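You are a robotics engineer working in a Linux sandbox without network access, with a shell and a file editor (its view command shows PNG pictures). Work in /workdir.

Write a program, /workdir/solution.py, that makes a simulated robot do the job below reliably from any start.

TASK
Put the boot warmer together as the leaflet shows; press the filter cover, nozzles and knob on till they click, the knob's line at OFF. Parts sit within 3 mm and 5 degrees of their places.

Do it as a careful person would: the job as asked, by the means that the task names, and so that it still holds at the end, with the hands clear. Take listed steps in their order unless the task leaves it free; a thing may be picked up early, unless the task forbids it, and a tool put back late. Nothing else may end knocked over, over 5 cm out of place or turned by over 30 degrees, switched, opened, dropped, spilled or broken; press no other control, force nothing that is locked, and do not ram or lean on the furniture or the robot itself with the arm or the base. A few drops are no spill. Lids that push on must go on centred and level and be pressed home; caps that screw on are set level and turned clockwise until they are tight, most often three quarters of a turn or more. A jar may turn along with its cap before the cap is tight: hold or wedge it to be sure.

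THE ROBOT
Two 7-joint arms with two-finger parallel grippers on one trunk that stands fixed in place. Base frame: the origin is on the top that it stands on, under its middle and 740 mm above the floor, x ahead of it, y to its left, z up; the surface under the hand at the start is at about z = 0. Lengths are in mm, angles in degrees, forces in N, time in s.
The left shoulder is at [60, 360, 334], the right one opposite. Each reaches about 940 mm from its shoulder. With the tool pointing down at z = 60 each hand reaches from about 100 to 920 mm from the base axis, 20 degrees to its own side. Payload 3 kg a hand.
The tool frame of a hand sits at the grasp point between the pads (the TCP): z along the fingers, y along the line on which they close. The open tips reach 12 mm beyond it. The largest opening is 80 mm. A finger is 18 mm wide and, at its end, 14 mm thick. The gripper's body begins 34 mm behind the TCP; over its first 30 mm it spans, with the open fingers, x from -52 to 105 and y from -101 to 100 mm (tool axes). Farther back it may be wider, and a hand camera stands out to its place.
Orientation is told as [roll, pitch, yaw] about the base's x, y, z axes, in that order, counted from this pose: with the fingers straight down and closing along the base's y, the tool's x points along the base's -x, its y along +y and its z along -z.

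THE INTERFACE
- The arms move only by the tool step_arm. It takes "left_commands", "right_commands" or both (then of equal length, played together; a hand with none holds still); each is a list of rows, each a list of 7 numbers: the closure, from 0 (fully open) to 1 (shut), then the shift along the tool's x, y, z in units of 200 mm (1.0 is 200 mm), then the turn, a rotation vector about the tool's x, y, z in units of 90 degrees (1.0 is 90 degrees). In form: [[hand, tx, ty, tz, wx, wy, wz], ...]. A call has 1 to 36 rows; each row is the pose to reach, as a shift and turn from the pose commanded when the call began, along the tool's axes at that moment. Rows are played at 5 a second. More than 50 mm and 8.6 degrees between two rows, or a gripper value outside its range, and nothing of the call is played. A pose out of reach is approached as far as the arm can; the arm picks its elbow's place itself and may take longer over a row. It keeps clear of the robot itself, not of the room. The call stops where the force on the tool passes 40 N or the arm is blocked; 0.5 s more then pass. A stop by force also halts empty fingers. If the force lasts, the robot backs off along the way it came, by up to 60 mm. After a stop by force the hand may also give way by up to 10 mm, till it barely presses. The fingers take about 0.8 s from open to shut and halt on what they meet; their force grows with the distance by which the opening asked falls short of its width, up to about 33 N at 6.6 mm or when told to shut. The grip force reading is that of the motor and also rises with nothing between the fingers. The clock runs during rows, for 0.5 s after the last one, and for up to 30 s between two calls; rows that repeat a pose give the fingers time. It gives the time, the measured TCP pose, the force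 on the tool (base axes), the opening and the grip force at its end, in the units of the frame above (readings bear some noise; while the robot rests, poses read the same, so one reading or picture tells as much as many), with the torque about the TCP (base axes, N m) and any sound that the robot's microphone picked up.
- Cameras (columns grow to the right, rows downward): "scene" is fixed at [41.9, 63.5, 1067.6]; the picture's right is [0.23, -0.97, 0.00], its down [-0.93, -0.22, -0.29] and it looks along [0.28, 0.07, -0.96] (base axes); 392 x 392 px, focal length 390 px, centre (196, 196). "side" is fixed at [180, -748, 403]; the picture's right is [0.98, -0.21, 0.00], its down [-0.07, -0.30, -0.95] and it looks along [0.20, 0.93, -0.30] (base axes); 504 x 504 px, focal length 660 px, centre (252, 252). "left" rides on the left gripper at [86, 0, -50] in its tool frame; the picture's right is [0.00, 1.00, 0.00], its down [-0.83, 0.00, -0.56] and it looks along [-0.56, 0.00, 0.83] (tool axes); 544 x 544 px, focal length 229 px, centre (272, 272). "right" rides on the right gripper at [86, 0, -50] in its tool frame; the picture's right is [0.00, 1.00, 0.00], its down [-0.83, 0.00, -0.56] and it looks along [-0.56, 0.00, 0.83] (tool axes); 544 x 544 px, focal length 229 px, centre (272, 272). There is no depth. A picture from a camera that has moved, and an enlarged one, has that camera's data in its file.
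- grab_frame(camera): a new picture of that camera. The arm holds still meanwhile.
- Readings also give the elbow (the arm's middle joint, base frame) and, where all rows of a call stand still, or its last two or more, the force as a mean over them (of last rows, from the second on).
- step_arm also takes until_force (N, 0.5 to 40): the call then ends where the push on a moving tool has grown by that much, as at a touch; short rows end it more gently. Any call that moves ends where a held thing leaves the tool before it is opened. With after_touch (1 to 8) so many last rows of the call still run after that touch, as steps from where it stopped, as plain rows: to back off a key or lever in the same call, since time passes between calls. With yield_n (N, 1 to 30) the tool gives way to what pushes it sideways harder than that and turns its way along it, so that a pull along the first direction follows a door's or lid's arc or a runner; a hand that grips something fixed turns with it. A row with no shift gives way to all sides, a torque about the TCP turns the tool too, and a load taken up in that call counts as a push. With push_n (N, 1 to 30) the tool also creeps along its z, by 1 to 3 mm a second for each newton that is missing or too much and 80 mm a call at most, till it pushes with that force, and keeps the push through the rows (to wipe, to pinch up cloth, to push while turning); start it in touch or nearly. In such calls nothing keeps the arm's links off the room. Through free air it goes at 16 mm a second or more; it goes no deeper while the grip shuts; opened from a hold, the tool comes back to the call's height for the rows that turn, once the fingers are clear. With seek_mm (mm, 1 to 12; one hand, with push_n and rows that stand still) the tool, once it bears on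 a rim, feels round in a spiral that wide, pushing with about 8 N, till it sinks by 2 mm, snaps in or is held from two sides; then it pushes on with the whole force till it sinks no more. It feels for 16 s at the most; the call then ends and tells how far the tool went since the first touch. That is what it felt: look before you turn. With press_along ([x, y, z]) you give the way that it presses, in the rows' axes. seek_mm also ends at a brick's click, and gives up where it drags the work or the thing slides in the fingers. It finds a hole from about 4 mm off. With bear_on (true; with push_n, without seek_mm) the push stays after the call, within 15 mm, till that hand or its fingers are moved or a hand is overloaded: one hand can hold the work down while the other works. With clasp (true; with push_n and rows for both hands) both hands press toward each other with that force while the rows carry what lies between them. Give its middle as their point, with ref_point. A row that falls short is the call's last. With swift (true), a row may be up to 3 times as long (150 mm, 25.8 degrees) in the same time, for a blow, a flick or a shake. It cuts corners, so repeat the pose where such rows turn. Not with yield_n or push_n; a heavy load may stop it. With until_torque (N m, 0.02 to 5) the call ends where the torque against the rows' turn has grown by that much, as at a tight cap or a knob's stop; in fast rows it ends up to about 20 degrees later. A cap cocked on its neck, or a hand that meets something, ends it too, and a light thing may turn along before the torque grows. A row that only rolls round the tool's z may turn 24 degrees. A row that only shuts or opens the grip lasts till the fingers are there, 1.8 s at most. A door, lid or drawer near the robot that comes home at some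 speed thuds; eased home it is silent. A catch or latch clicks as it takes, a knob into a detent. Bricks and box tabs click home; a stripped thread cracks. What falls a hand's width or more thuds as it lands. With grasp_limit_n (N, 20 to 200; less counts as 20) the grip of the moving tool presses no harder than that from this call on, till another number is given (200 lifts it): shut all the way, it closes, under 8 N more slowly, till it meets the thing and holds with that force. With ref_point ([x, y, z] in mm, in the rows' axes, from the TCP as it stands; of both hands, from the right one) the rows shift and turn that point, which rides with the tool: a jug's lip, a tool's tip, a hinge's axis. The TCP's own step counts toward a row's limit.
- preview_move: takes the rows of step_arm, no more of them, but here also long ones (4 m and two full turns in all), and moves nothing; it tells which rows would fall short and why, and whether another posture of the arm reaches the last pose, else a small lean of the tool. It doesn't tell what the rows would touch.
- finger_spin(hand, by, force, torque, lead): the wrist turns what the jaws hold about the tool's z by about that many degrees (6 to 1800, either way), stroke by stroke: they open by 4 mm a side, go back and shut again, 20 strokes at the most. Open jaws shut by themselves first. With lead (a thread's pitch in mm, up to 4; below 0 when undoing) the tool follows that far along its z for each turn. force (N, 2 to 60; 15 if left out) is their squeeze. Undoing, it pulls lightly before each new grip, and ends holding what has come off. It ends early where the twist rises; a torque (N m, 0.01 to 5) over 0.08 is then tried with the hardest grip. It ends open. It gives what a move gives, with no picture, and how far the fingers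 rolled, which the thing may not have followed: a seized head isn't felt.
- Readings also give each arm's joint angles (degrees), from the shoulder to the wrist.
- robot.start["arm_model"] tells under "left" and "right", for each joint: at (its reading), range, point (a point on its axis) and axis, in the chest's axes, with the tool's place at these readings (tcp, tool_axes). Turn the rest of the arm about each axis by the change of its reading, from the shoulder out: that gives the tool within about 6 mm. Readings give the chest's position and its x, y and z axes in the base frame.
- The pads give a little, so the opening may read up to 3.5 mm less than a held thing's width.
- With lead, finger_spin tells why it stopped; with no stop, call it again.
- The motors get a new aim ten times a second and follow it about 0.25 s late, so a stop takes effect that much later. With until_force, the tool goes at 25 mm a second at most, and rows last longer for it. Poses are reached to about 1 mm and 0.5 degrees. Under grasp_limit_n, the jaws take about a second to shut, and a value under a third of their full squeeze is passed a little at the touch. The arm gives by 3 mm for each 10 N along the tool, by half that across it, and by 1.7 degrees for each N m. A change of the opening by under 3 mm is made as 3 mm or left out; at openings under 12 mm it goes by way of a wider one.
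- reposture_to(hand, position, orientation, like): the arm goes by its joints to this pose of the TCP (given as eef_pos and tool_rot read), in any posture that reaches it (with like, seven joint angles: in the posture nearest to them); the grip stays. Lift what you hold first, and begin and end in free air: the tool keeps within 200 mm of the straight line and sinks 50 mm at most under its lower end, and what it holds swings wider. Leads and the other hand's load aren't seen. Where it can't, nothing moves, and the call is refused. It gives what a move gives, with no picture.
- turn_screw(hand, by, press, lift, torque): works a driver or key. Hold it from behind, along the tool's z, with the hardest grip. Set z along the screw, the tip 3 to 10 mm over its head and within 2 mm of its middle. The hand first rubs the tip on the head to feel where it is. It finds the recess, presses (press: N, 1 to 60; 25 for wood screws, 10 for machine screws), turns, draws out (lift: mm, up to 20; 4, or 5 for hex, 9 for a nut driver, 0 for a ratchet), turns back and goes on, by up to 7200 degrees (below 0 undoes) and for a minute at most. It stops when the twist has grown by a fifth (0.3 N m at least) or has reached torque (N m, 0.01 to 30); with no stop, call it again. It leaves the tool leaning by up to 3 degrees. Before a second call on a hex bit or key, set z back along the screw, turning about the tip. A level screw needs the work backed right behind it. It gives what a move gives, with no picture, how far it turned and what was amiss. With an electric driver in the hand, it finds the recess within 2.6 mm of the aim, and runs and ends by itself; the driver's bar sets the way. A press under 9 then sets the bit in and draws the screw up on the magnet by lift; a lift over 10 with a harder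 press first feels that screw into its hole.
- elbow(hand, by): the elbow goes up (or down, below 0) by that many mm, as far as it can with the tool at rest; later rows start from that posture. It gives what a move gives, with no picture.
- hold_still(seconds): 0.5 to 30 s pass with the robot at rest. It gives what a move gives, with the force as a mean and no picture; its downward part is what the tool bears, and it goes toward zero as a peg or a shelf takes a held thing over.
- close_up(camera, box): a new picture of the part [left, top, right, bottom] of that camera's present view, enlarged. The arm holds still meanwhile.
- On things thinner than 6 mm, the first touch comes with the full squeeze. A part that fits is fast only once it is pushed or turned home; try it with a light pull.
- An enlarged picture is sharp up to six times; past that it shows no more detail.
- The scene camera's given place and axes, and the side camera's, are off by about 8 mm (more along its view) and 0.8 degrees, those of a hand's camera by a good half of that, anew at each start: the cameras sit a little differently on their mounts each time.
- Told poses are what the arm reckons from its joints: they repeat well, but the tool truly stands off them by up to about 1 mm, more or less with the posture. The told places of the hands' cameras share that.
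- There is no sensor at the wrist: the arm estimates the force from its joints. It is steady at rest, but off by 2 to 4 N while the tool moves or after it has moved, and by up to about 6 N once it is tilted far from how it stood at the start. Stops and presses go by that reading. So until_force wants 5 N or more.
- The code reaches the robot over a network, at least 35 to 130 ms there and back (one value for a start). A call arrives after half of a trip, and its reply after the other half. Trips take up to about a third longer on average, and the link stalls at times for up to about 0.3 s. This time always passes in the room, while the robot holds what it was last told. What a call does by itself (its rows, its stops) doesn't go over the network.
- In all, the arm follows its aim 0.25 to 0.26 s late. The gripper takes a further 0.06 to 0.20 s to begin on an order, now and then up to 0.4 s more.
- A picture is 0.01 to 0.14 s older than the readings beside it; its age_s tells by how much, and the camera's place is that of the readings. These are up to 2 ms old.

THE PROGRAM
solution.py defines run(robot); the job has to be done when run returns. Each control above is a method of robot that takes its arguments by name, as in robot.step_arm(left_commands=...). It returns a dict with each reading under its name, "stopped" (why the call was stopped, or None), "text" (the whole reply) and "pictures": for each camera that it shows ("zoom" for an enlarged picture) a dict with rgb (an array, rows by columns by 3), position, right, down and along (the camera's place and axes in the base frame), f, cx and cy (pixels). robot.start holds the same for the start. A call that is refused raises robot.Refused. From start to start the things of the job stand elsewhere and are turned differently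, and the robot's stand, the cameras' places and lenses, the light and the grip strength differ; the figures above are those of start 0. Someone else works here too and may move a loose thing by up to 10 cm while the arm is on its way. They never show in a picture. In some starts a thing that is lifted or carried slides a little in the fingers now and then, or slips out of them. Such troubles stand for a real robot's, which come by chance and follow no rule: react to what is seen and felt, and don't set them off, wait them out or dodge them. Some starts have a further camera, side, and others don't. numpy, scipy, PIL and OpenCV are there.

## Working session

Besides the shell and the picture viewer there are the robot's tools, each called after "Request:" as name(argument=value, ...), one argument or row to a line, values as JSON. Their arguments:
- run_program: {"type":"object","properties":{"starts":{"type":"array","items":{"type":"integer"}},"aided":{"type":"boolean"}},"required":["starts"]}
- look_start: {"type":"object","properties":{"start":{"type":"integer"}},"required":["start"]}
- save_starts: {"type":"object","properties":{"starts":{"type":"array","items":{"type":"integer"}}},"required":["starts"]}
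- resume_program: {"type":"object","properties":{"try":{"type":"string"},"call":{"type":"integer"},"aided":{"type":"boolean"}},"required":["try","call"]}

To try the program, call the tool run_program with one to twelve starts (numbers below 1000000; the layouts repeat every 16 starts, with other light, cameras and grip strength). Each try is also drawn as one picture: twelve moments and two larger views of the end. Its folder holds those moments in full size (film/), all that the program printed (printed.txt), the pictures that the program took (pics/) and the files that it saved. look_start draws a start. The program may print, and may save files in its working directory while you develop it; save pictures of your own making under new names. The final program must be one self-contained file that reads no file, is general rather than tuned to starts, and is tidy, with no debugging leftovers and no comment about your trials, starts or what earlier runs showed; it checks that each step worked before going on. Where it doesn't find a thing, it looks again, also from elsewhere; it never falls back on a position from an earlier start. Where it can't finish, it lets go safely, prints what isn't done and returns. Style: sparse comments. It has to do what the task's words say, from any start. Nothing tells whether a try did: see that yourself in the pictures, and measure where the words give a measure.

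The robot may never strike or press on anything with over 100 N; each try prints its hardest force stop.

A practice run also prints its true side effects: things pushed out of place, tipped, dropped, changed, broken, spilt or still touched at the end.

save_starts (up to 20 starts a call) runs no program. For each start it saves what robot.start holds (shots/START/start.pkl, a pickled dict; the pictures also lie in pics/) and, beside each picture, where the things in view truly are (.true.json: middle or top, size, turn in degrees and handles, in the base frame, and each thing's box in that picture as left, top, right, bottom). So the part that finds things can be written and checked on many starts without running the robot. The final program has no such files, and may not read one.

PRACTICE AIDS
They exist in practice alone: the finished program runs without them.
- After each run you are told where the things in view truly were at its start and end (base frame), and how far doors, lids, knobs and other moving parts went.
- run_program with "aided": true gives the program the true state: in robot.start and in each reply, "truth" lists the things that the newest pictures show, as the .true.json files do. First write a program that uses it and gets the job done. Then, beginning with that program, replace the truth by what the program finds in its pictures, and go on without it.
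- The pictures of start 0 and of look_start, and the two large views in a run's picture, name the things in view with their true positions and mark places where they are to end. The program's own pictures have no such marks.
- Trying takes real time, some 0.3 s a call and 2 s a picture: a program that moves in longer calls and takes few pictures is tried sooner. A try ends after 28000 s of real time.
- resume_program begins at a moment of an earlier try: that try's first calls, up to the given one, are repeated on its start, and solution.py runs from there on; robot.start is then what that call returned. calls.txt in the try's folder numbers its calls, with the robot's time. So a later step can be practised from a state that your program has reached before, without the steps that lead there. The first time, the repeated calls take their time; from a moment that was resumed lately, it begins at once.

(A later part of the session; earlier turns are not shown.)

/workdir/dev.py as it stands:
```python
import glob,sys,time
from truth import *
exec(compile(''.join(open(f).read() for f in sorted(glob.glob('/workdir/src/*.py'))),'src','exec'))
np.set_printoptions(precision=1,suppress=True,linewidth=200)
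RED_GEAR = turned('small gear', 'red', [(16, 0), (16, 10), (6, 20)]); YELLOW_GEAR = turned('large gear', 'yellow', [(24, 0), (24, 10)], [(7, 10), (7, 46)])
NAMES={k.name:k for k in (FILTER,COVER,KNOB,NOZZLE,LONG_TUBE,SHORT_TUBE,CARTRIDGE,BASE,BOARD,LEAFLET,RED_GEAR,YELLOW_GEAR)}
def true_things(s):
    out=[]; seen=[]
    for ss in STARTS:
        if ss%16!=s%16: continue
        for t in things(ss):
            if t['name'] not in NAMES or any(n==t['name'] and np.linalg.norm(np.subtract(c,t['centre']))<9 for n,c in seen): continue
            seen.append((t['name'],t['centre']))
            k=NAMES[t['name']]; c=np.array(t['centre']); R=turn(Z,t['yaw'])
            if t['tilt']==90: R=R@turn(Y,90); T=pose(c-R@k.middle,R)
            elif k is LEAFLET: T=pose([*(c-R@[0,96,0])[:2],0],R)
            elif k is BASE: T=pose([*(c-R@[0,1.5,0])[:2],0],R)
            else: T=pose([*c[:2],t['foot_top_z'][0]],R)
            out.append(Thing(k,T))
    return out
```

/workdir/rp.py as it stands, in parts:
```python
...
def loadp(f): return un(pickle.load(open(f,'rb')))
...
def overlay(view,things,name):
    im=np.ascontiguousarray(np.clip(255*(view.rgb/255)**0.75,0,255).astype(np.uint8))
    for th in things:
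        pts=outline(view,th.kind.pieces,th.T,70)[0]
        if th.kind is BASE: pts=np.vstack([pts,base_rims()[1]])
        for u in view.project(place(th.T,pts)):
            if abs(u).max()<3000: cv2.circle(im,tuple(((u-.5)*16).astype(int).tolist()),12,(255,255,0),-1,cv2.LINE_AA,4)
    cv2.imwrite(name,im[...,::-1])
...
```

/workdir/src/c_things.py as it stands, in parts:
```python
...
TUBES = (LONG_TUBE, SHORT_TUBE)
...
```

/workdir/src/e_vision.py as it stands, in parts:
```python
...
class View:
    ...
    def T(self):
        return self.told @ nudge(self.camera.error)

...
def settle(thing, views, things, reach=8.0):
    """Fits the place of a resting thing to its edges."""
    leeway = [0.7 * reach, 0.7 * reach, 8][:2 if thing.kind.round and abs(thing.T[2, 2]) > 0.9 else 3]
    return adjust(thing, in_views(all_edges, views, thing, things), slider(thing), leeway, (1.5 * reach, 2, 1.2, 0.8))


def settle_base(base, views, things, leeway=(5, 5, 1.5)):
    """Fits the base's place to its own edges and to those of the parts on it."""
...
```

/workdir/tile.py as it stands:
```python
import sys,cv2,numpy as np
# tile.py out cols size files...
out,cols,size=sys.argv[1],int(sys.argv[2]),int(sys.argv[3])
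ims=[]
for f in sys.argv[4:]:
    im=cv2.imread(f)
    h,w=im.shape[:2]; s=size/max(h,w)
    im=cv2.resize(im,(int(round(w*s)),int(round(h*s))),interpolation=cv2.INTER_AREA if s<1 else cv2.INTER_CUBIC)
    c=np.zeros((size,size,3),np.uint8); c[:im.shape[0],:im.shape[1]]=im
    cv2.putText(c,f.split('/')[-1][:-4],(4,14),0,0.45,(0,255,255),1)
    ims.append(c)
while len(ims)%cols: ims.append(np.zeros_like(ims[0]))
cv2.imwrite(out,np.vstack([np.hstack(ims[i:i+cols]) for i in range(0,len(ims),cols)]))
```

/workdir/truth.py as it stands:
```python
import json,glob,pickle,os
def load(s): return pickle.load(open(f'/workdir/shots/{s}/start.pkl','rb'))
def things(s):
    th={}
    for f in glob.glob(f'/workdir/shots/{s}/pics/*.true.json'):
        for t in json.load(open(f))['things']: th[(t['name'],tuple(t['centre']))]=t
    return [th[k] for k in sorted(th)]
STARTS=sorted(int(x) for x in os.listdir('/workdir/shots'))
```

```bash
cd /workdir && cat src/d_plan.py
```

```text
# ---------------------------------------------------------------- planning

FAR = 60.0
PLAY = 14.0         # the jaws open this much wider than the part
STAND_OFF = 55.0    # the hand looks from this far above before it goes for a part
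HOVER = 20.0        # a part is looked at this far above the rim that takes it
SLIDE = 43.0        # the base may be slid this far to make room for a hand
SWINGS = (0, -22, 22, -45, 45, -70, 70)
PARKED = {"left": np.array([40, -55, 0, 80, 0, 115, -45.0]), "right": np.array([0, -55, 0, 80, 0, 115, -45.0])}


def other_hand(hand):
    return HANDS[hand == "left"]


def room(points, solids, radii=0.0):
    """The least distance from each set of points [n, m, 3] to the solids."""
    centre = points.mean(1)
    spread = (np.linalg.norm(points - centre[:, None], axis=2) + radii).max(1)
    least = np.full(len(points), FAR)
    for solid in solids:
        near = solid.distance(centre) < spread + FAR
        if near.any():
            least[near] = np.minimum(least[near], (solid.distance(points[near]) - radii).min(1))
    return least


def sphere_gaps(a, ra, b, rb):
    square = (a * a).sum(-1)[..., None] + (b * b).sum(-1)[..., None, :] - 2 * a @ np.swapaxes(b, -1, -2)
    return np.sqrt(np.maximum(square, 0)) - np.asarray(ra)[..., None] - rb


def hand_room(T, gap, solids):
    """Spare distance around the hand at the poses T."""
    return np.minimum(room(place(T, PALM_POINTS), solids) - 4, room(place(T, finger_points(gap)), solids) - 1.5)


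class Grasp:
    """The tool's pose in the frame of a part: spun round its axis, then tilted about the closing line."""

    def __init__(self, kind, grip, spin, tilt):
        R = turn(Z, spin) @ TOOL_DOWN @ turn(Y, tilt)
        self.T = pose(grip[0] * Z - (12 - grip[1]) * R[:, 2], R)
        self.spin, self.tilt = spin, tilt
        self.width = kind.size[0] if kind.round else abs(R[:, 1]) @ kind.size
        self.gap = min(self.width + PLAY, 79.0)


@functools.lru_cache(None)
def grasp_families(kind):
    """Grasps that differ only in their spin, with a handicap for each family; the best come first."""
    families = []
    tilts = [*range(-165, 181, 15), -7.5, 7.5, 22.5, 37.5, 52.5]
    for (rank, grip), tilt in itertools.product(enumerate(kind.grips), tilts):
        for offset in (0,) if kind.round else (0, 90):
            grasps = [Grasp(kind, grip, spin, tilt) for spin in range(offset, 360, 15 if kind.round else 180)]
            if room(place(grasps[0].T[None], PALM_POINTS), kind.solids)[0] > 4:
                poor_view = 4 * (tilt < -15) + (tilt < 0) + 2 * (45 < tilt < 75)
                families.append((abs(tilt) / 15 + poor_view + 2 * rank + offset / 30 + 3 * (tilt % 15 > 0), grasps))
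    return sorted(families, key=lambda family: family[0])


class Option:
    """A way for one hand to be at a part: its posture there, and the one above from which it comes."""

    def __init__(self, hand, grasp, q, q_above, cost):
        self.hand, self.grasp, self.q, self.q_above, self.cost = hand, grasp, q, q_above, cost


class Transfer:
    def __init__(self, part, goal, pick, put, cost):
        self.part, self.goal, self.pick, self.put, self.cost = part, goal, pick, put, cost
        self.spin = pose(R=turn(Z, put.grasp.spin - pick.grasp.spin)) if put else None


class Planner:
    def __init__(self, start):
        chest = pose(start["chest position"], np.array(start["chest axes"]).T)
        self.chains = {h: Chain(start["arm_model"][h], chest) for h in HANDS}
        self.q = {h: np.array(start[h + "_joint angles"], float) for h in HANDS}
        self.things = []
        self.base = self.home = None
        self.unseen = list(UNSEEN)
        self.bare_table = np.zeros((0, 3))
        self.shunned = []
        self.random = np.random.default_rng(0)
        self.fixtures = list(FIXTURES)
        self.trunk = np.array([(*chain.shoulder[:2], z) for chain in self.chains.values() for z in (30, 70, 110, 150)])
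        for chain in self.chains.values():
            x, y = chain.shoulder[:2]
            self.fixtures += [cylinder(74, 0, 85, x, y), cylinder(64, 85, 140, x, y),
                              Solid((x - 155, y - 96, 0), (x + 5, y + 96, 95))]

    def obstacles(self, without=()):
        return self.fixtures + self.unseen + [s for t in self.things if t not in without for s in t.solids]

    def loose(self, kind=None):
        return [t for t in self.things if t.kind in KIT and not t.fitted and kind in (None, t.kind)]

    def arm_room(self, hand, q, solids, other_q=None, load=None):
        """Spare distance of the links from the room, from the other arm and from each other."""
        chain, other = self.chains[hand], self.chains[other_hand(hand)]
        balls, radii, link = chain.spheres(q), chain.radii, chain.link
        moving = (link >= 2) & (link < 7)
        spare = room(balls[:, moving], solids, radii[moving]) - 6
        others = other.spheres(PARKED[other_hand(hand)] if other_q is None else other_q)
        spare = np.minimum(spare, sphere_gaps(balls, radii, others, other.radii).min((1, 2)) - 16)
        spare = np.minimum(spare, sphere_gaps(balls[:, link == 7], radii[link == 7], self.trunk, 102).min((1, 2)))
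        for outer, inner in (((link >= 5) & (radii < 60), link <= 2),
                             (link == 7, (link <= 5) & (radii > 39) & (radii != 52))):
            gaps = sphere_gaps(balls[:, outer], radii[outer], balls[:, inner], radii[inner])
            spare = np.minimum(spare, gaps.min((1, 2)) - 4)
        if load is not None:
            points = place(chain.forward(q), load)
            own = sphere_gaps(points, 0.0, balls[:, link <= 5], radii[link <= 5]).min((1, 2))
            theirs = sphere_gaps(points, 0.0, others, other.radii).min((1, 2))
            spare = np.minimum.reduce([spare, own, theirs, room(points, solids)])
        return spare

    def clearance(self, hand, q, gap, solids, other_q=None, load=None):
        spare = self.arm_room(hand, q, solids, other_q, load)
        return np.minimum(spare, hand_room(self.chains[hand].forward(q), gap, solids))

    def postures(self, hand, T):
        """Postures with the elbow swung this way and that for each pose in T, and which of them reach it."""
        chain, count = self.chains[hand], len(SWINGS)
        wrist = T[:, :3, 3] - 207 * T[:, :3, 2] - chain.shoulder
        sign = np.sign(chain.axes[0, 2])
        q = np.tile([(swing, 25, -swing, 125, swing / 2, 55, -45.0) for swing in SWINGS], (len(T), 1))
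        q[:, 0] += np.repeat(sign * np.degrees(np.arctan2(wrist[:, 1], wrist[:, 0])), count)
        T = np.repeat(T, count, 0)
        local = np.einsum("nij,ni->nj", chain.forward(q)[:, :3, :3], T[:, :3, 0])
        q[:, 6] += sign * np.degrees(np.arctan2(local[:, 1], local[:, 0]))
        q, arrived = chain.solve(T, np.clip(q, chain.low + 8, chain.high - 8))
        return q.reshape(-1, count, 7), arrived.reshape(-1, count)

    def strain(self, hand, q):
        """How awkward the postures are, and how far from the present one."""
        chain = self.chains[hand]
        edge = np.minimum(q - chain.low, chain.high - q)
        return ((np.maximum(16 - edge, 0) ** 2).sum(-1) / 50 + np.maximum(45 - q[..., 3], 0) / 5
                + (abs(q[..., 2]) + abs(q[..., 4])) / 70 + np.maximum(abs(q[..., 4]) - 100, 0) / 4
                + abs(q - self.q[hand]).max(-1) / 150)

    def reach(self, hand, T, handicap=0.0, gap=80.0):
        """The easiest clear posture for any of the poses T, or None."""
        solids = self.obstacles()
        q, ok = self.postures(hand, T)
        cost, q = (self.strain(hand, q) + np.reshape(handicap, (-1, 1)))[ok], q[ok]
        clear = self.clearance(hand, q, gap, solids) > 12 if len(q) else ok
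        return q[clear][cost[clear].argmin()] if clear.any() else None

    def options(self, hand, kind, T_part, grasps, solids, rise=STAND_OFF):
        """The best way to come down on the part with each of the grasps."""
        chain, gap = self.chains[hand], grasps[0].gap
        T = T_part @ np.array([g.T for g in grasps])
        lean = np.degrees(np.arccos(np.clip(-T[:, 2, 2], -1, 1)))
        allowed = (lean < (92 if kind in TUBES else 62)) & (abs(T[:, 2, 1]) < 0.2)
        for shunned_hand, T_shunned in self.shunned:
            allowed &= (shunned_hand != hand) | (abs(T - T_shunned) * (60, 60, 60, 1) > 12).any((1, 2))
        keep, spare = np.flatnonzero(allowed), np.full(len(T), FAR)
        for part in (0, 0.35, 0.7, 1):
            if len(keep):
                near = [s for s in solids if s is not TABLE or part > 0]
                spare[keep] = np.minimum(spare[keep], hand_room(shifted(T[keep], part * rise * Z), gap, near))
                keep = keep[spare[keep] > 0]
        if len(keep):
            pinching = room(place(T[keep], finger_points(grasps[0].width)), solids)
            keep = keep[(hand_room(T[keep], gap, [TABLE]) > 0) & (pinching > -3)]
        if not len(keep):
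            return []
        q, ok = self.postures(hand, T[keep])
        index, q = np.repeat(keep, q.shape[1])[ok.ravel()], q[ok]
        if not len(q):
            return []
        above, ok = chain.solve(shifted(T[index], rise * Z), q, 12)
        ok &= abs(above - q).max(1) < 0.35 * rise + 6
        links = np.minimum(self.arm_room(hand, q, solids), self.arm_room(hand, above, solids))
        cost = (np.maximum(self.strain(hand, q), self.strain(hand, above)) + np.maximum(24 - links, 0) / 5
                + np.maximum(18 - spare[index], 0) / 3 + (lean[index] / 25) ** 1.5 + 20 * abs(T[index, 2, 1]))
        best = {index[i]: Option(hand, grasps[index[i]], q[i], above[i], cost[i])
                for i in np.argsort(-cost) if ok[i] and links[i] > 0}
        return list(best.values())

    def transfer(self, part, goal, rise, spins, fitting=False):
        """The cheapest way to take the part from where it is to the goal, or None."""
        kind, solids, best = part.kind, self.obstacles((part,)), None
        for handicap, grasps in grasp_families(kind):
            if best and handicap + 3 >= best.cost:
                break
            if fitting and not -15 <= grasps[0].tilt <= 90:
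                continue
            for hand in HANDS:
                picks = self.options(hand, kind, part.T, grasps, solids)
                puts = self.options(hand, kind, goal, grasps, solids, rise) if picks else []
                for pick, put in itertools.product(picks, puts):
                    cost = handicap + pick.cost + put.cost + abs(pick.q - put.q).max() / 120
                    if (put.grasp.spin - pick.grasp.spin) % (360 / spins) == 0 and (not best or cost < best.cost):
                        best = Transfer(part, goal, pick, put, cost)
        return best

    def in_the_way(self, part, T, rise=STAND_OFF, more=()):
        """The fewest loose things that keep the hands from the part at T; None if fixed ones do."""
        loose = [t for t in self.loose() if t is not part]
        solids, best, lowest = self.obstacles((part, *loose)) + list(more), None, np.inf
        for handicap, grasps in grasp_families(part.kind):
            if best == [] or handicap + 3 >= lowest:
                break
            for hand in HANDS:
                for option in self.options(hand, part.kind, T, grasps, solids, rise):
                    path = np.linspace(option.q, option.q_above, 4)
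                    near = [t for t in loose if np.linalg.norm(t.middle - T[:3, 3]) < 330]
                    things = [t for t in near if self.clearance(hand, path, option.grasp.gap, t.solids).min() < 0]
                    cost = handicap + option.cost + 8 * len(things)
                    if cost < lowest:
                        best, lowest = things, cost
        return best

    def spots(self, part, avoid):
        """Bare places on the table where the part could wait, the roomiest first."""
        points = self.bare_table + 25 * Z
        spare = np.full(len(points), 125.0)
        for solid in self.obstacles((part,)):
            if solid is not TABLE:
                low = max(part.kind.height, solid.centre[2] + solid.half[2]) < 50
                spare = np.minimum(spare, solid.distance(points) * (1.8 if low else 1))
        score = spare - 0.04 * np.linalg.norm(points - part.middle, axis=1) - 0.03 * abs(points[:, 0] - 400)
        for thing in avoid:
            score -= np.maximum(270 - np.linalg.norm(points - thing.middle, axis=1), 0)
        score[(spare < 45) | (np.linalg.norm(points - part.middle, axis=1) < 50)] = -np.inf
        while len(points) and np.isfinite(score.max()):
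            best = score.argmax()
            yield self.bare_table[best]
            score[np.linalg.norm(points - points[best], axis=1) < 70] = -np.inf

    def set_aside(self, part, avoid):
        """A transfer that stands the part on a bare place away from the things to avoid, or None."""
        found = []
        for number, spot in enumerate(itertools.islice(self.spots(part, avoid), 8)):
            for spin in (0,) if part.kind.round else (0, 60, 120):
                transfer = self.transfer(part, pose(spot, self.base.T[:3, :3] @ turn(Z, spin)), STAND_OFF, 24)
                if transfer:
                    found.append((transfer.cost + 2 * number + spin / 60, transfer))
                    break
            if len(found) == 2:
                break
        return min(found, key=lambda entry: entry[0])[1] if found else None

    def slide_base(self, part, waiting):
        """A slide of the base that lets a hand get at the part, or the move that has to come before it."""
        base, before = self.base, self.base.T
        for angle in (0, -35, 35, -70, 70):
            base.T = goal = shifted(self.home, SLIDE * turn(Z, angle) @ X)
            frees = gap_between(goal, before)[0] > 15 and self.in_the_way(part, part.T) is not None
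            base.T = before
            struck = [t for t in self.things if t is not base and not t.fitted
                      and room(place(goal, BASE.shell)[None], t.solids)[0] < 5]
            if not frees or any(t.kind not in KIT or t in waiting for t in struck):
                continue
            if struck:
                return self.make_way(struck[0], (*waiting, part))
            shift, options = goal[:3, 3] - before[:3, 3], []
            for hand, xy in itertools.product(HANDS, SOCKETS):
                grasps = grasp_families(COLLAR)[0][1]
                for option in self.options(hand, COLLAR, before @ pose((*xy, DECK)), grasps, self.obstacles()):
                    chain = self.chains[hand]
                    ends = np.array([option.q, option.q_above])
                    ends, ok = chain.solve(shifted(chain.forward(ends), shift), ends, 12)
                    if ok.all() and self.clearance(hand, ends, option.grasp.gap, self.obstacles((base,))).min() > 5:
                        options.append((option.cost + abs(xy[0]) / 20, xy, option))
            if options:
                cost, xy, option = min(options, key=lambda entry: entry[0])
                collar = Thing(COLLAR, before @ pose((*xy, DECK)))
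                return Transfer(collar, shifted(collar.T, shift), option, None, cost)
        return None

    def make_way(self, part, waiting=()):
        """A move that frees the part: of the part itself, of a thing in its way, or of the base."""
        if len(waiting) > 3:
            return None
        blockers = self.in_the_way(part, part.T)
        if blockers is None:
            return self.slide_base(part, waiting)
        for thing in blockers:
            if transfer := thing not in waiting and self.make_way(thing, (*waiting, part)):
                return transfer
        return self.set_aside(part, waiting)

    def next_transfer(self, step, seat):
        """What to move next for this step: its part to the seat, or something out of the way."""
        parts, rise = self.loose(step.kind), step.depth + HOVER
        if step.kind in TUBES:
            fitted = Thing(step.kind, seat)
            for thing in self.loose():
                near = np.linalg.norm((thing.middle - fitted.middle)[:2]) < 260
                if near and self.in_the_way(thing, thing.T, more=fitted.solids) is None:
                    if thing in parts:
                        parts = [thing]
                    elif transfer := self.make_way(thing, (fitted,)):
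                        return transfer
        direct = [t for t in (self.transfer(part, seat, rise, step.kind.spins, True) for part in parts) if t]
        if direct:
            return min(direct, key=lambda t: t.cost)
        for thing in self.in_the_way(parts[0], seat, rise) or []:
            if transfer := self.make_way(thing, (Thing(step.kind, seat),)):
                return transfer
        return next(filter(None, map(self.make_way, parts)), None)

    def route(self, hand, goal, gap, held=None, load=None):
        """Postures that lead the arm to the goal along straight, clear lines of its joints, or None."""
        chain, solids, start = self.chains[hand], self.obstacles((held,)), self.q[hand]

        def spare(q):
            return self.clearance(hand, q, gap, solids, self.q[other_hand(hand)], load)

        ends = spare(np.array([start, goal]))

        def passable(a, b):
            path = chain.spheres(np.linspace(a, b, 5))
            q = np.linspace(a, b, 3 + int(np.linalg.norm(np.diff(path, axis=0), axis=2).sum(0).max() / 14))
            tips = chain.forward(np.vstack([start, goal, q]))[:, :3, 3]
            away = np.linalg.norm(tips[2:, None] - tips[:2], axis=2)
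            need = np.minimum(18, (np.minimum(ends, 18) - 1.5 + 0.1 * np.maximum(away - 25, 0)).min(1))
            return (spare(q) >= need).all()

        if passable(start, goal):
            return [goal]
        nodes = np.array([start, goal])
        verdicts = {(0, 1): False}
        for scatter in (0, 1, 2, 2, 3, 3):
            rises = np.repeat([[30.0, 70, 120, 190, 280]], 6, 0).ravel()
            seeds = start + np.repeat([0, 0, 0.35, 0.65, 1, 1], 5)[:, None] * (goal - start)
            seeds += scatter * self.random.normal(0, 8, seeds.shape)
            moves = rises[:, None] * (Z + np.repeat([0, 0.6, 0, 0, 0.6, 0], 5)[:, None] * X)
            moves += scatter * self.random.normal(0, 0.2, moves.shape) * (rises[:, None] + 30)
            seeds = np.clip(seeds, chain.low + 5, chain.high - 5)
            more = chain.solve(shifted(chain.forward(seeds), moves), seeds, 20, 5)[0]
            nodes = np.vstack([nodes, more[spare(more) > min(18, ends.min() + 4)]])
            tips = chain.forward(nodes)[:, :3, 3]
            length = (20 + abs(nodes[:, None] - nodes).max(2) + np.linalg.norm(tips[:, None] - tips, axis=2) / 8
                      + (tips[:, None, 2] + tips[:, 2]) / 30)
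            for _ in range(120):
                for (i, j), good in verdicts.items():
                    if not good:
                        length[i, j] = length[j, i] = np.inf
                total, before = dijkstra(length, indices=1, return_predecessors=True)
                if np.isinf(total[0]):
                    break
                path = [0]
                while path[-1] != 1:
                    path.append(before[path[-1]])
                for edge in zip(path, path[1:]):
                    if edge not in verdicts:
                        verdicts[edge] = passable(*nodes[list(edge)])
                    if not verdicts[edge]:
                        break
                else:
                    return list(nodes[path[1:]])
        return None
```

```bash
cd /workdir && cat exp/debug.py rp.py t_plan.py build.sh; ls runs exp
```

```text
# ---- development logging
import time as _time, pickle as _pickle
np.set_printoptions(precision=1, suppress=True, linewidth=260)
_LOG = open('debug.txt', 'w', buffering=1)
def _say(*a): print(*a, file=_LOG)
_N = [0]; _ARMS = []
_call = Arms.call
def _logged(self, control, **k):
    if not _ARMS: _ARMS.append(self)
    _N[0] += 1
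    try: r = _call(self, control, **k)
    except Trouble as e: _say(f'#{_N[0]}', e); raise
    h = k.get('hand') or ('left' if 'left_commands' in k else 'right')
    opts = {a: b for a, b in k.items() if not a.endswith('commands') and a not in ('position', 'orientation', 'like', 'hand', 'box', 'press_along')}
    if control == 'step_arm' or r.get('stopped') or r.get('heard'):
        _say(f"  #{_N[0]} t{r['clock']} {control[:4]} {h[0]}", opts or '', self.tool(h)[:3, 3], 'F', np.array(r[h + '_ft_force']), 'gap', self.gap(h), r[h + '_gripper_force'],
             'touch' if 'as much as was asked' in str(r.get('stopped')) else ('STOP ' + str(r['stopped'])[:110]) if r.get('stopped') else '', ('HEARD ' + str(r['heard'])) if r.get('heard') else '', r.get(f'the {h} tool went since the first touch', ''))
    return r
Arms.call = _logged
def _overlay(view, things, name):
    im = np.ascontiguousarray(np.clip(255 * (view.rgb / 255) ** 0.75, 0, 255).astype(np.uint8))
    for th in things:
        pts = base_rims()[1] if th.kind is BASE else outline(view, th.kind.pieces, th.T, 70)[0]
        for u in view.project(place(th.T, pts)):
            if abs(u).max() < 3000: cv2.circle(im, tuple(((u - .5) * 16).astype(int).tolist()), 14, (255, 255, 0), -1, cv2.LINE_AA, 4)
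    cv2.imwrite(f'v{_N[0]:03d}_{name}.jpg', im[..., ::-1])
def _plain(x):
    if isinstance(x, View): return dict(view=cv2.imencode('.jpg', np.uint8(x.rgb), [1, 97, cv2.IMWRITE_JPEG_SAMPLING_FACTOR, 0x111111])[1], told=x.told, f=x.f, centre=x.centre, error=x.camera.error, wood=x.camera.wood, hand=[_plain(s) for s in x.hand], arms=x.arms)
    if isinstance(x, Solid): return dict(solid=(x.low, x.high, x.round, x.T))
    if isinstance(x, Thing): return dict(thing=x.kind.name, T=x.T, fitted=x.fitted)
    if isinstance(x, (list, tuple)): return [_plain(y) for y in x]
    return x
def _wrap_fit(name):
    f = globals()[name]
    def g(thing, *a, **k):
        views = [x for x in a if isinstance(x, View)] or next(x for x in a if isinstance(x, list))
        if len(views) > 2: return f(thing, *a, **k)
        rec = (name, _plain(thing), [_plain([y for y in x if y is not thing] if isinstance(x, list) else x) for x in a], k)
        T0 = thing.T; r = f(thing, *a, **k)
        rv = Rotation.from_matrix(thing.T[:3, :3] @ T0[:3, :3].T).as_rotvec(degrees=True)
        _say(f'    @{_N[0]} {name} {thing.kind.name} ->', thing.T[:3, 3], 'by', thing.T[:3, 3] - T0[:3, 3], rv, np.round(np.array(r, float), 2).tolist() if r is not None else '')
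        _overlay(views[0], [thing], name)
        _pickle.dump(rec, open(f'v{_N[0]:03d}_{name}.pkl', 'wb'))
        return r
    globals()[name] = g
for _n in ('settle', 'settle_base', 'settle_held', 'knob_line', 'ring_end_down'): _wrap_fit(_n)
_next = Planner.next_transfer
def _next_logged(self, step, seat, *a, **k):
    _pickle.dump((_plain(self.things), _plain(self.unseen), self.bare_table, self.q, self.home, self.shunned, step.kind.name, seat), open(f'p{_N[0]:03d}.pkl', 'wb'))
    t0 = _time.process_time(); t = _next(self, step, seat, *a, **k)
    _say(f'== #{_N[0]}', step.kind.name, *((t.part.kind.name, t.part.middle, 'FIT' if t.goal is seat else f'ASIDE {t.goal[:3, 3]}', t.pick.hand, 'tilt', t.pick.grasp.tilt, 'z', round(t.pick.grasp.T[2, 3]), 'cost', round(t.cost)) if t else ['NONE']), round(_time.process_time() - t0), 's')
    return t
Planner.next_transfer = _next_logged
_stock = Job.take_stock
def _stock_logged(self, views, *a, **k):
    _pickle.dump((_plain(views), _plain([self.plan.base] + self.fitted())), open(f'stock{_N[0]:03d}.pkl', 'wb'))
    r = _stock(self, views, *a, **k)
    _say(f'STOCK #{_N[0]}', ' '.join(f"{t.kind.name[:4] if t.kind in TUBES else t.kind.name.split()[-1][:4]}{'' if t.upright else '~'}({','.join(map(str, t.middle.round().astype(int)))}){getattr(t, 'score', 0):.1f}" for t in self.plan.things if not t.fitted))
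    return r
Job.take_stock = _stock_logged
_init = Trouble.__init__
def _trouble(self, *a): _say(f'TROUBLE #{_N[0]}', *a); _init(self, *a)
Trouble.__init__ = _trouble
from dev import *
import pickle
def un(x):
    if isinstance(x,dict) and 'view' in x:
        cam=Camera(); cam.error=x['error']; cam.wood=x['wood']; T=x['told']
        return View(dict(rgb=cv2.imdecode(x['view'],1),position=T[:3,3],right=T[:3,0],down=T[:3,1],along=T[:3,2],f=x['f'],cx=x['centre'][0],cy=x['centre'][1]),cam,un(x['hand']),x['arms'])
    if isinstance(x,dict) and 'solid' in x: return Solid(*x['solid'])
    if isinstance(x,dict) and 'thing' in x:
        t=Thing(NAMES.get(x['thing'],COLLAR),x['T']); t.fitted=x['fitted']; return t
    if isinstance(x,(list,tuple)): return [un(y) for y in x]
    return x
def loadp(f): return un(pickle.load(open(f,'rb')))
def planner(f):
    things,unseen,bare,q,home,shunned,kind,seat=loadp(f)
    P=Planner(pickle.load(open('/workdir/shots/0/start.pkl','rb'))); P.things,P.unseen,P.bare_table,P.q,P.home=things,unseen,bare,q,home
    P.base=[t for t in things if t.kind is BASE][0]
    step=[s for s in leaflet_steps() if s.kind.name==kind and np.linalg.norm((P.base.T@s.seat-seat)[:3,3])<5][0]
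    return P,step,seat
def overlay(view,things,name):
    im=np.ascontiguousarray(np.clip(255*(view.rgb/255)**0.75,0,255).astype(np.uint8))
    for th in things:
        pts=outline(view,th.kind.pieces,th.T,70)[0]
        if th.kind is BASE: pts=np.vstack([pts,base_rims()[1]])
        for u in view.project(place(th.T,pts)):
            if abs(u).max()<3000: cv2.circle(im,tuple(((u-.5)*16).astype(int).tolist()),12,(255,255,0),-1,cv2.LINE_AA,4)
    cv2.imwrite(name,im[...,::-1])
def topview(P,name,extra=()):
    im=np.full((900,800,3),255,np.uint8); c=P.base.T[1,3]
    px=lambda p: np.stack([400-(p[...,1]-c)*0.9,800-p[...,0]*0.9],-1)
    for s,col in [(s,(200,200,200)) for s in P.fixtures if s is not TABLE]+[(s,(0,0,255)) for s in P.unseen]+[(s,(0,120,0)) for t in P.things for s in t.solids]+[(s,(255,0,0)) for s in extra]:
        pts=np.vstack([ring(s.half[0],z,24) for z in (-s.half[2],s.half[2])])@s.R.T+s.centre if s.round else place(s.T,corners(s.low,s.high))
        cv2.polylines(im,[cv2.convexHull(np.int32(px(pts)))],True,col,1); cv2.putText(im,str(int(pts[:,2].max())),tuple(np.int32(px(s.centre)).tolist()),0,.35,col)
    for p in px(P.bare_table): cv2.circle(im,tuple(np.int32(p).tolist()),1,(150,200,255),-1)
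    cv2.imwrite(name,im)
from dev import *
def setup(s):
    P=Planner(load(s)); P.things=true_things(s); P.q=dict(PARKED); P.unseen=[]
    base=[t for t in P.things if t.kind is BASE][0]; by=base.T[1,3]; P.base=base; P.home=base.T
    if not [t for t in P.things if t.kind is LEAFLET and abs(t.T[1,3]-by)<200]: P.things.append(Thing(LEAFLET,pose((522,by,0),turn(Z,-90))))
    if not [t for t in P.things if t.kind is BOARD]: P.things.append(Thing(BOARD,pose((378,by+265,0))))
    edge=[t for t in P.things if t.kind is BOARD][0].T[1,3]+130
    g=np.array([(x,y,0.) for x in range(100,640,20) for y in np.arange(by-400,edge-45,20)]); P.bare_table=g
    return P,base
if __name__=='__main__':
  for s in map(int,sys.argv[1:]):
    P,base=setup(s); line=f'== {s}: '; t0=time.time()
    for st in leaflet_steps():
      for n in range(8):
        goal=base.T@st.seat
        r=P.next_transfer(st,goal)
        if not r:
            part=P.loose(st.kind)[0]; line+=f"{st.kind.name} FAIL{part.middle} | "; part.T=goal; part.fitted=True; break
        pick,put,part=r.pick,r.put,r.part; h=pick.hand; P.q[other_hand(h)]=PARKED[other_hand(h)]
        a=P.route(h,pick.q_above,pick.grasp.gap); P.q[h]=pick.q_above
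        if part.kind is COLLAR:
            d=r.goal[:3,3]-part.T[:3,3]; base.T=shifted(base.T,d); line+=f'SLIDE {d[:2]} {h[0]} c{r.cost:.0f} {bool(a)} | '; continue
        b=P.route(h,put.q_above,pick.grasp.width,part,place(np.linalg.inv(pick.grasp.T),part.kind.shell)); P.q[h]=put.q_above
        fin=r.goal is goal
        line+=f"{part.kind.name.split()[-1][:4]}{'' if fin else ' ASIDE'+str(part.T[:2,3].round())+str(r.goal[:2,3].round())} {h[0]}{pick.grasp.tilt}{'F' if abs(pick.q[4])>110 else ''} c{r.cost:.0f}{'' if a and b else ' NOROUTE'+str((bool(a),bool(b)))} | "
        part.T=r.goal
        if fin: part.fitted=True; break
    print(line,round(time.time()-t0),flush=True)
#!/bin/bash
# build.sh [extra.py] : concatenates the sources (and an experiment) into solution.py
cd /workdir; cat src/*.py "$@" > solution.py; python3 -m py_compile solution.py
exp:
debug.py
probe.py
probe2.py
rep.py
rp.py
selfcol.py
shapes.py
survey.py

runs:
002_start0
003_start0
004_start0
005_start0
008_start0
009_start0
010_start9
011_start9
012_start9
013_start9
014_start9
015_start9
016_start0
017_start0
018_start0
019_start1
019_start16
019_start2
019_start3
019_start4
019_start5
019_start6
019_start7
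020_start16
021_start1
021_start2
021_start3
021_start4
021_start5
021_start6
021_start7
021_start8
022_start10
022_start11
022_start12
022_start13
022_start14
022_start15
022_start9
023_start0
024_start0
025_start2
025_start4
026_start2
026_start4
027_start0
028_start0
028_start1
028_start2
028_start3
028_start4
028_start5
028_start6
028_start7
```

```bash
cd /workdir && for s in 0 1 2 3 4 5 6 7; do echo "--- $s"; grep -E "TROUBLE|STOP" runs/028_start$s/debug.txt | cut -c1-170 | head -7; done; ls runs/028_start5 | head -20; cat runs/028_start5/printed.txt | head
```

```text
--- 0
TROUBLE #283 the base is not where it was
TROUBLE #353 the base is not where it was
TROUBLE #423 the base is not where it was
TROUBLE #493 the base is not where it was
TROUBLE #563 the base is not where it was
TROUBLE #689 the nozzle does not go home
TROUBLE #769 the base is not where it was
--- 1
TROUBLE #131 no charcoal cartridge can be found and reached
TROUBLE #179 no charcoal cartridge can be found and reached
TROUBLE #225 no charcoal cartridge can be found and reached
TROUBLE #272 no charcoal cartridge can be found and reached
TROUBLE #319 no charcoal cartridge can be found and reached
TROUBLE #366 no charcoal cartridge can be found and reached
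TROUBLE #413 no charcoal cartridge can be found and reached
--- 2
  #62 t80.6 step r  [ 92.  101.8  27.1] F [-2.3  0.9  0.6] gap 31.8 9.0 STOP stopped in row 2 (right hand): the held thing left the tool; the commanded pose is now the me
TROUBLE #62 no hold on the air filter
  #123 t159.4 step r  [ 92.9 100.4  26.9] F [-1.3  2.6 -0.2] gap 32.2 11.1 STOP stopped in row 2 (right hand): the held thing left the tool; the commanded pose is now the
TROUBLE #123 no hold on the air filter
  #184 t239.0 step r  [94.2 99.2 27.2] F [-2.1  0.7  2.4] gap 32.2 10.0 STOP stopped in row 2 (right hand): the held thing left the tool; the commanded pose is now the me
TROUBLE #184 no hold on the air filter
  #245 t318.8 step r  [94.  97.4 26.8] F [-1.7  0.5  2.7] gap 33.4 15.4 STOP stopped in row 3 (right hand): the held thing left the tool; the commanded pose is now the me
--- 3
TROUBLE #60 the right hand did not arrive: stopped in row 6 (right hand): the force on the tool changed by as much as was asked; the commanded pose now lies on the row's 
TROUBLE #106 the base has moved
TROUBLE #151 the base has moved
TROUBLE #197 the base has moved
TROUBLE #243 the base has moved
TROUBLE #289 the base has moved
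TROUBLE #335 the base has moved
--- 4
TROUBLE #73 the air filter is not where it was
  #145 t211.5 step r  [107.6 223.4  26.6] F [-2.5  0.6  1.1] gap 37.7 1.9 STOP stopped in row 2 (right hand): the held thing left the tool; the commanded pose is now the 
  #164 t237.8 step r  [179.9 -21.8  27.1] F [-1.9 -0.7 -0.7] gap 39.3 0.0 STOP stopped in row 3 (right hand): the held thing left the tool; the commanded pose is now the 
TROUBLE #166 the air filter can't be made out in the hand
TROUBLE #168 the air filter can't be made out in the hand
TROUBLE #170 the air filter can't be made out in the hand
TROUBLE #172 the air filter can't be made out in the hand
--- 5
  #144 t217.9 step r  [179.2   1.2  27.6] F [-0.2  0.7  1.6] gap 38.9 1.1 STOP stopped in row 3 (right hand): the held thing left the tool; the commanded pose is now the 
  #265 t378.9 step r {'push_n': 10, 'seek_mm': 3} [363.9  89.2  86.7] F [0.4 0.7 1.1] gap 28.6 28.6 STOP stopped in row 9 (right hand): it sank and bears again, or is hel
TROUBLE #345 the long tube does not go home
TROUBLE #601 the base is not where it was
--- 6
TROUBLE #344 the base is not where it was
TROUBLE #400 the base has moved
TROUBLE #463 the base is not where it was
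TROUBLE #518 the base has moved
TROUBLE #582 the base is not where it was
TROUBLE #638 the base has moved
TROUBLE #703 the base is not where it was
--- 7
TROUBLE #79 the base is not where it was
TROUBLE #129 the base has moved
TROUBLE #172 the base has moved
TROUBLE #215 the base has moved
TROUBLE #258 the base has moved
TROUBLE #302 the base has moved
TROUBLE #345 the base has moved
calls.txt
debug.txt
film
film.png
p061.pkl
p079.pkl
p091.pkl
p102.pkl
p113.pkl
p136.pkl
p160.pkl
p185.pkl
p209.pkl
p238.pkl
p269.pkl
p299.pkl
p397.pkl
p449.pkl
p476.pkl
p505.pkl
the long tube does not go home; looking again
the base is not where it was; looking again
```

View /workdir/start0/pics/000_scene.png

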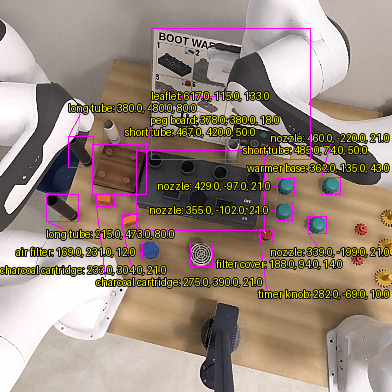

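```bash
cd /workdir && grep -n "TROUBLE #689" -B32 runs/028_start0/debug.txt | cut -c1-210 | cut -d- -f2- | head -36; echo; grep -n "TROUBLE #345" -B26 runs/028_start5/debug.txt | cut -c1-210 | cut -d- -f2-
```

```text
    @659 settle_held nozzle -> [408.1   4.  171.5] by [0.  0.5 0. ] [0.1 0.1 0. ] [1.0, 81.0]
    @659 settle_base warmer base -> [360.2 137.9   2.4] by [0.2 1.3 2.4] [ 0.   0.  -0.1] [0.41, 41.0]
  #660 t828.7 step l  [408.7   4.9 193.5] F [-0.4  0.2  0.6] gap 42.9 32.7   
  #661 t829.9 step l  [408.9   3.6 191.8] F [0.1 0.5 1.2] gap 42.9 32.7   
  #662 t831.3 step l {'until_force': 8} [409.    3.7 188. ] F [1.  0.5 0.3] gap 42.9 32.4 touch  
  #663 t848.4 step l {'push_n': 10, 'seek_mm': 3} [411.2   5.3 187.4] F [-1.5 -2.1  7.6] gap 42.9 32.8   [1.7, 1.5, -0.5]
    @664 settle_held nozzle -> [410.3   6.1 162. ] by [-1.2  0.4 -0. ] [ 2.3  2.5 -0. ] [0.98, 80.0]
  #665 t849.7 step l  [410.9   7.1 205.5] F [-0.2 -0.4 -0.7] gap 42.9 32.8   
  #666 t850.9 step l  [408.6   3.4 207.4] F [ 0.   1.3 -0.5] gap 42.9 32.9   
    @667 settle_held nozzle -> [408.9   4.1 182.2] by [0.1 0.3 0.3] [0.2 0.2 0. ] [0.99, 82.0]
    @668 settle_base warmer base -> [360.  138.6   0. ] by [0. 2. 0.] [ 0.   0.  -0.1] [0.33, 35.0]
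  #669 t852.3 step l  [408.    5.8 196.5] F [ 0.8 -0.8  0.1] gap 42.9 33.1   
    @671 settle_held nozzle -> [408.4   6.  171. ] by [-0.2 -0.2 -0.3] [-0. -0. -0.] [0.95, 79.0]
    @671 settle_base warmer base -> [360.  138.3   1.2] by [-0.  -0.3  1.2] [ 0.  0. -0.] [0.47, 36.0]
  #672 t853.7 step l  [408.3   4.8 192.1] F [ 0.  -0.5 -0.3] gap 42.9 32.6   
  #673 t854.8 step l  [408.    5.4 191.2] F [ 0.6 -0.5 -0.5] gap 42.9 32.7   
  #674 t856.1 step l {'until_force': 8} [408.9   5.6 187.5] F [ 1.2  0.5 -0.4] gap 42.9 32.7 touch  
  #675 t873.3 step l {'push_n': 10, 'seek_mm': 3} [409.5   2.  187.3] F [1.  0.8 7.7] gap 42.9 32.8   [0.3, -2.5, -0.1]
    @676 settle_held nozzle -> [409.1   3.4 162.2] by [-0.8  1.2  0.3] [2.2 2.3 0. ] [0.99, 79.0]
  #677 t874.6 step l  [408.1   2.9 205. ] F [ 1.9  0.9 -1.7] gap 42.9 32.5   
  #678 t875.7 step l  [408.6   5.5 206.7] F [ 1.3 -0.1 -0.6] gap 42.9 33.1   
    @679 settle_held nozzle -> [409.2   5.8 181.3] by [ 0.3 -0.3 -0.2] [-0.3 -0.3 -0. ] [0.96, 79.0]
    @680 settle_base warmer base -> [359.6 138.2   0. ] by [-0.5 -0.4  0. ] [0.  0.  0.3] [0.34, 26.0]
  #681 t877.1 step l  [407.6   5.  196.5] F [ 1.7 -0.8 -0.1] gap 42.9 33.0   
    @683 settle_held nozzle -> [408.1   5.4 171.2] by [-0.1  0.1  0. ] [0.1 0.1 0. ] [0.95, 77.0]
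    @683 settle_base warmer base -> [359.6 138.    0.9] by [ 0.  -0.3  0.9] [0. 0. 0.] [0.4, 29.0]
  #684 t878.6 step l  [408.5   5.4 191.9] F [0.7 0.3 1.2] gap 42.9 32.8   
  #685 t879.8 step l  [408.8   4.9 190.4] F [0.8 0.8 0.6] gap 42.9 32.8   
  #686 t880.9 step l {'until_force': 8} [408.8   4.5 187.6] F [0.8 0.8 1.6] gap 42.8 32.6 touch  
  #687 t898.1 step l {'push_n': 10, 'seek_mm': 3} [410.6   2.6 187.3] F [0.6 1.  8.8] gap 42.8 32.2   [1.6, -1.3, -0.6]
    @688 settle_held nozzle -> [408.6   5.2 158.3] by [-2.6  2.3 -3.6] [ 3.5  3.8 -0. ] [0.54, 44.0]
  #689 t899.4 step l  [409.7   3.1 207.9] F [1.1 0.3 0.2] gap 42.8 32.5   
338:TROUBLE #689 the nozzle does not go home

  #320 t460.6 step l  [430.6 269.3 249.7] F [-3.1  0.7 -0.9] gap 31.1 29.0   
  #321 t462.6 step l {'until_force': 8} [430.6 269.1 237.4] F [-2.6  0.4  0.7] gap 31.1 28.4 touch  
  #322 t465.0 step l {'push_n': 15} [431.6 268.5 237. ] F [-2.  -0.4 15.4] gap 31.1 28.9   
    @323 settle_held long tube -> [425.3 274.7  69.9] by [-0.2  0.4 -5.1] [-0.3 -0.4  0. ] [0.85, 122.0]
  #324 t466.6 step l  [429.7 269.4 268.3] F [-3.5  0.5 -2.1] gap 31.1 28.7   
  #325 t467.8 step l  [430.3 268.4 272.8] F [-4.1  1.2 -0.8] gap 31.1 29.3   
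    @326 settle_held long tube -> [421.  277.9 105.3] by [-2.6  2.5 -0.4] [ 0.8  1.  -0. ] [0.87, 128.0]
    @327 settle_base warmer base -> [386.1 225.4   0. ] by [-0.4 -0.2  0. ] [0.  0.  0.3] [0.53, 33.0]
  #328 t469.4 step l  [429.2 268.5 262.8] F [-2.4  0.   0.1] gap 31.1 28.8   
    @330 settle_held long tube -> [421.  275.4  95.1] by [-0.6 -0.1  0. ] [ 0.1  0.1 -0. ] [0.84, 123.0]
    @330 settle_base warmer base -> [387.6 225.3  -0.2] by [ 1.4 -0.1 -0.2] [ 0.   0.  -0.3] [0.47, 58.0]
  #331 t470.9 step l  [431.2 268.7 257.6] F [-3.   1.9  0.1] gap 31.1 29.1   
  #332 t473.7 step l {'until_force': 8} [431.8 268.8 226.9] F [-3.1  0.1  0.3] gap 31.1 29.2   
    @333 settle_held long tube -> [425.8 274.   59.1] by [ 1.  -0.9 -0.1] [-0.2 -0.3  0. ] [0.83, 123.0]
  #334 t475.5 step l  [431.3 268.6 273.3] F [-4.   0.2 -1.3] gap 31.1 28.6   
  #335 t476.7 step l  [429.7 268.7 273.9] F [-2.   0.4 -1.9] gap 31.1 29.0   
    @336 settle_held long tube -> [420.7 276.6 106. ] by [-1.9  1.8 -0.2] [ 0.6  0.7 -0. ] [0.84, 122.0]
    @337 settle_base warmer base -> [385.  225.5   0. ] by [-1.2  0.2  0. ] [0.  0.  0.1] [0.56, 37.0]
  #338 t478.3 step l  [428.  269.2 262.9] F [-2.2  0.6  0.2] gap 31.1 29.1   
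    @340 settle_held long tube -> [421.4 276.2  95.2] by [-0.6  0.4  0.4] [ 0.1  0.2 -0. ] [0.86, 126.0]
    @340 settle_base warmer base -> [385.4 225.8   1.1] by [0.4 0.2 1.1] [ 0.   0.  -0.1] [0.46, 45.0]
  #341 t479.8 step l  [428.  269.3 259.4] F [-2.7  0.3 -1. ] gap 31.1 28.8   
  #342 t481.0 step l  [428.7 270.  256.2] F [-3.3  0.8  0. ] gap 31.1 28.3   
  #343 t483.6 step l {'until_force': 8} [429.3 268.7 228.4] F [-1.5  1.1  0.7] gap 31.1 29.0   
    @344 settle_held long tube -> [424.  275.3  60.4] by [ 0.6 -0.7 -0.3] [-0.2 -0.3 -0. ] [0.86, 125.0]
  #345 t485.4 step l  [428.4 268.5 274.5] F [-4.2  0.7 -1.2] gap 31.1 28.3   
240:TROUBLE #345 the long tube does not go home
```

```bash
cd /workdir && export OMP_NUM_THREADS=1 && cat dev.py | head -30 && cat > /tmp/t1.py <<'E'
import sys; sys.path.insert(0,'/workdir')
from rp import *
for n in (659,671,683):
    name,base,a,k=loadp(f'/workdir/runs/028_start0/v{n}_settle_base.pkl')
    views,things=a[0],a[1]
    T0=base.T
    r=settle_base(base,views,things,(1.5,1.5,0.3,1.5)); print(n,r,T0[:3,3],base.T[:3,3])
    tube=min([t for t in things if t.fitted and t.kind in TUBES],key=lambda t:np.linalg.norm(t.T[:2,3]-(409,4)))
    t0=tube.T; r=settle(tube,views,things+[base],4); print('  tube',r,t0[:3,3],tube.T[:3,3])
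    overlay(views[0],[tube],f'/tmp/o{n}.png'); overlay(views[1],[tube,base],f'/tmp/w{n}.png')
E
python3 /tmp/t1.py && python3 tile.py /tmp/a.png 2 544 /tmp/o671.png /tmp/w671.png
```

```text
import glob,sys,time
from truth import *
exec(compile(''.join(open(f).read() for f in sorted(glob.glob('/workdir/src/*.py'))),'src','exec'))
np.set_printoptions(precision=1,suppress=True,linewidth=200)
RED_GEAR = turned('small gear', 'red', [(16, 0), (16, 10), (6, 20)]); YELLOW_GEAR = turned('large gear', 'yellow', [(24, 0), (24, 10)], [(7, 10), (7, 46)])
NAMES={k.name:k for k in (FILTER,COVER,KNOB,NOZZLE,LONG_TUBE,SHORT_TUBE,CARTRIDGE,BASE,BOARD,LEAFLET,RED_GEAR,YELLOW_GEAR)}
def true_things(s):
    out=[]; seen=[]
    for ss in STARTS:
        if ss%16!=s%16: continue
        for t in things(ss):
            if t['name'] not in NAMES or any(n==t['name'] and np.linalg.norm(np.subtract(c,t['centre']))<9 for n,c in seen): continue
            seen.append((t['name'],t['centre']))
            k=NAMES[t['name']]; c=np.array(t['centre']); R=turn(Z,t['yaw'])
            if t['tilt']==90: R=R@turn(Y,90); T=pose(c-R@k.middle,R)
            elif k is LEAFLET: T=pose([*(c-R@[0,96,0])[:2],0],R)
            elif k is BASE: T=pose([*(c-R@[0,1.5,0])[:2],0],R)
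            else: T=pose([*c[:2],t['foot_top_z'][0]],R)
            out.append(Thing(k,T))
    return out
659 (np.float64(0.7277486910994765), 573) [360.  136.6   0. ] [360.6 135.3  -0. ]
  tube (np.float64(0.7843137254901961), 102) [408.9   3.9  62. ] [406.6   0.8  62. ]
671 (np.float64(0.8070175438596491), 513) [360.  138.6   0. ] [360.7 135.1  -0.1]
  tube (np.float64(0.7884615384615384), 104) [408.7   5.9  62. ] [406.2   1.6  62. ]
683 (np.float64(0.8349900596421471), 503) [359.6 138.2   0. ] [360.7 135.1   0. ]
  tube (np.float64(0.8461538461538461), 104) [408.8   5.7  62. ] [406.7   1.3  62. ]
```

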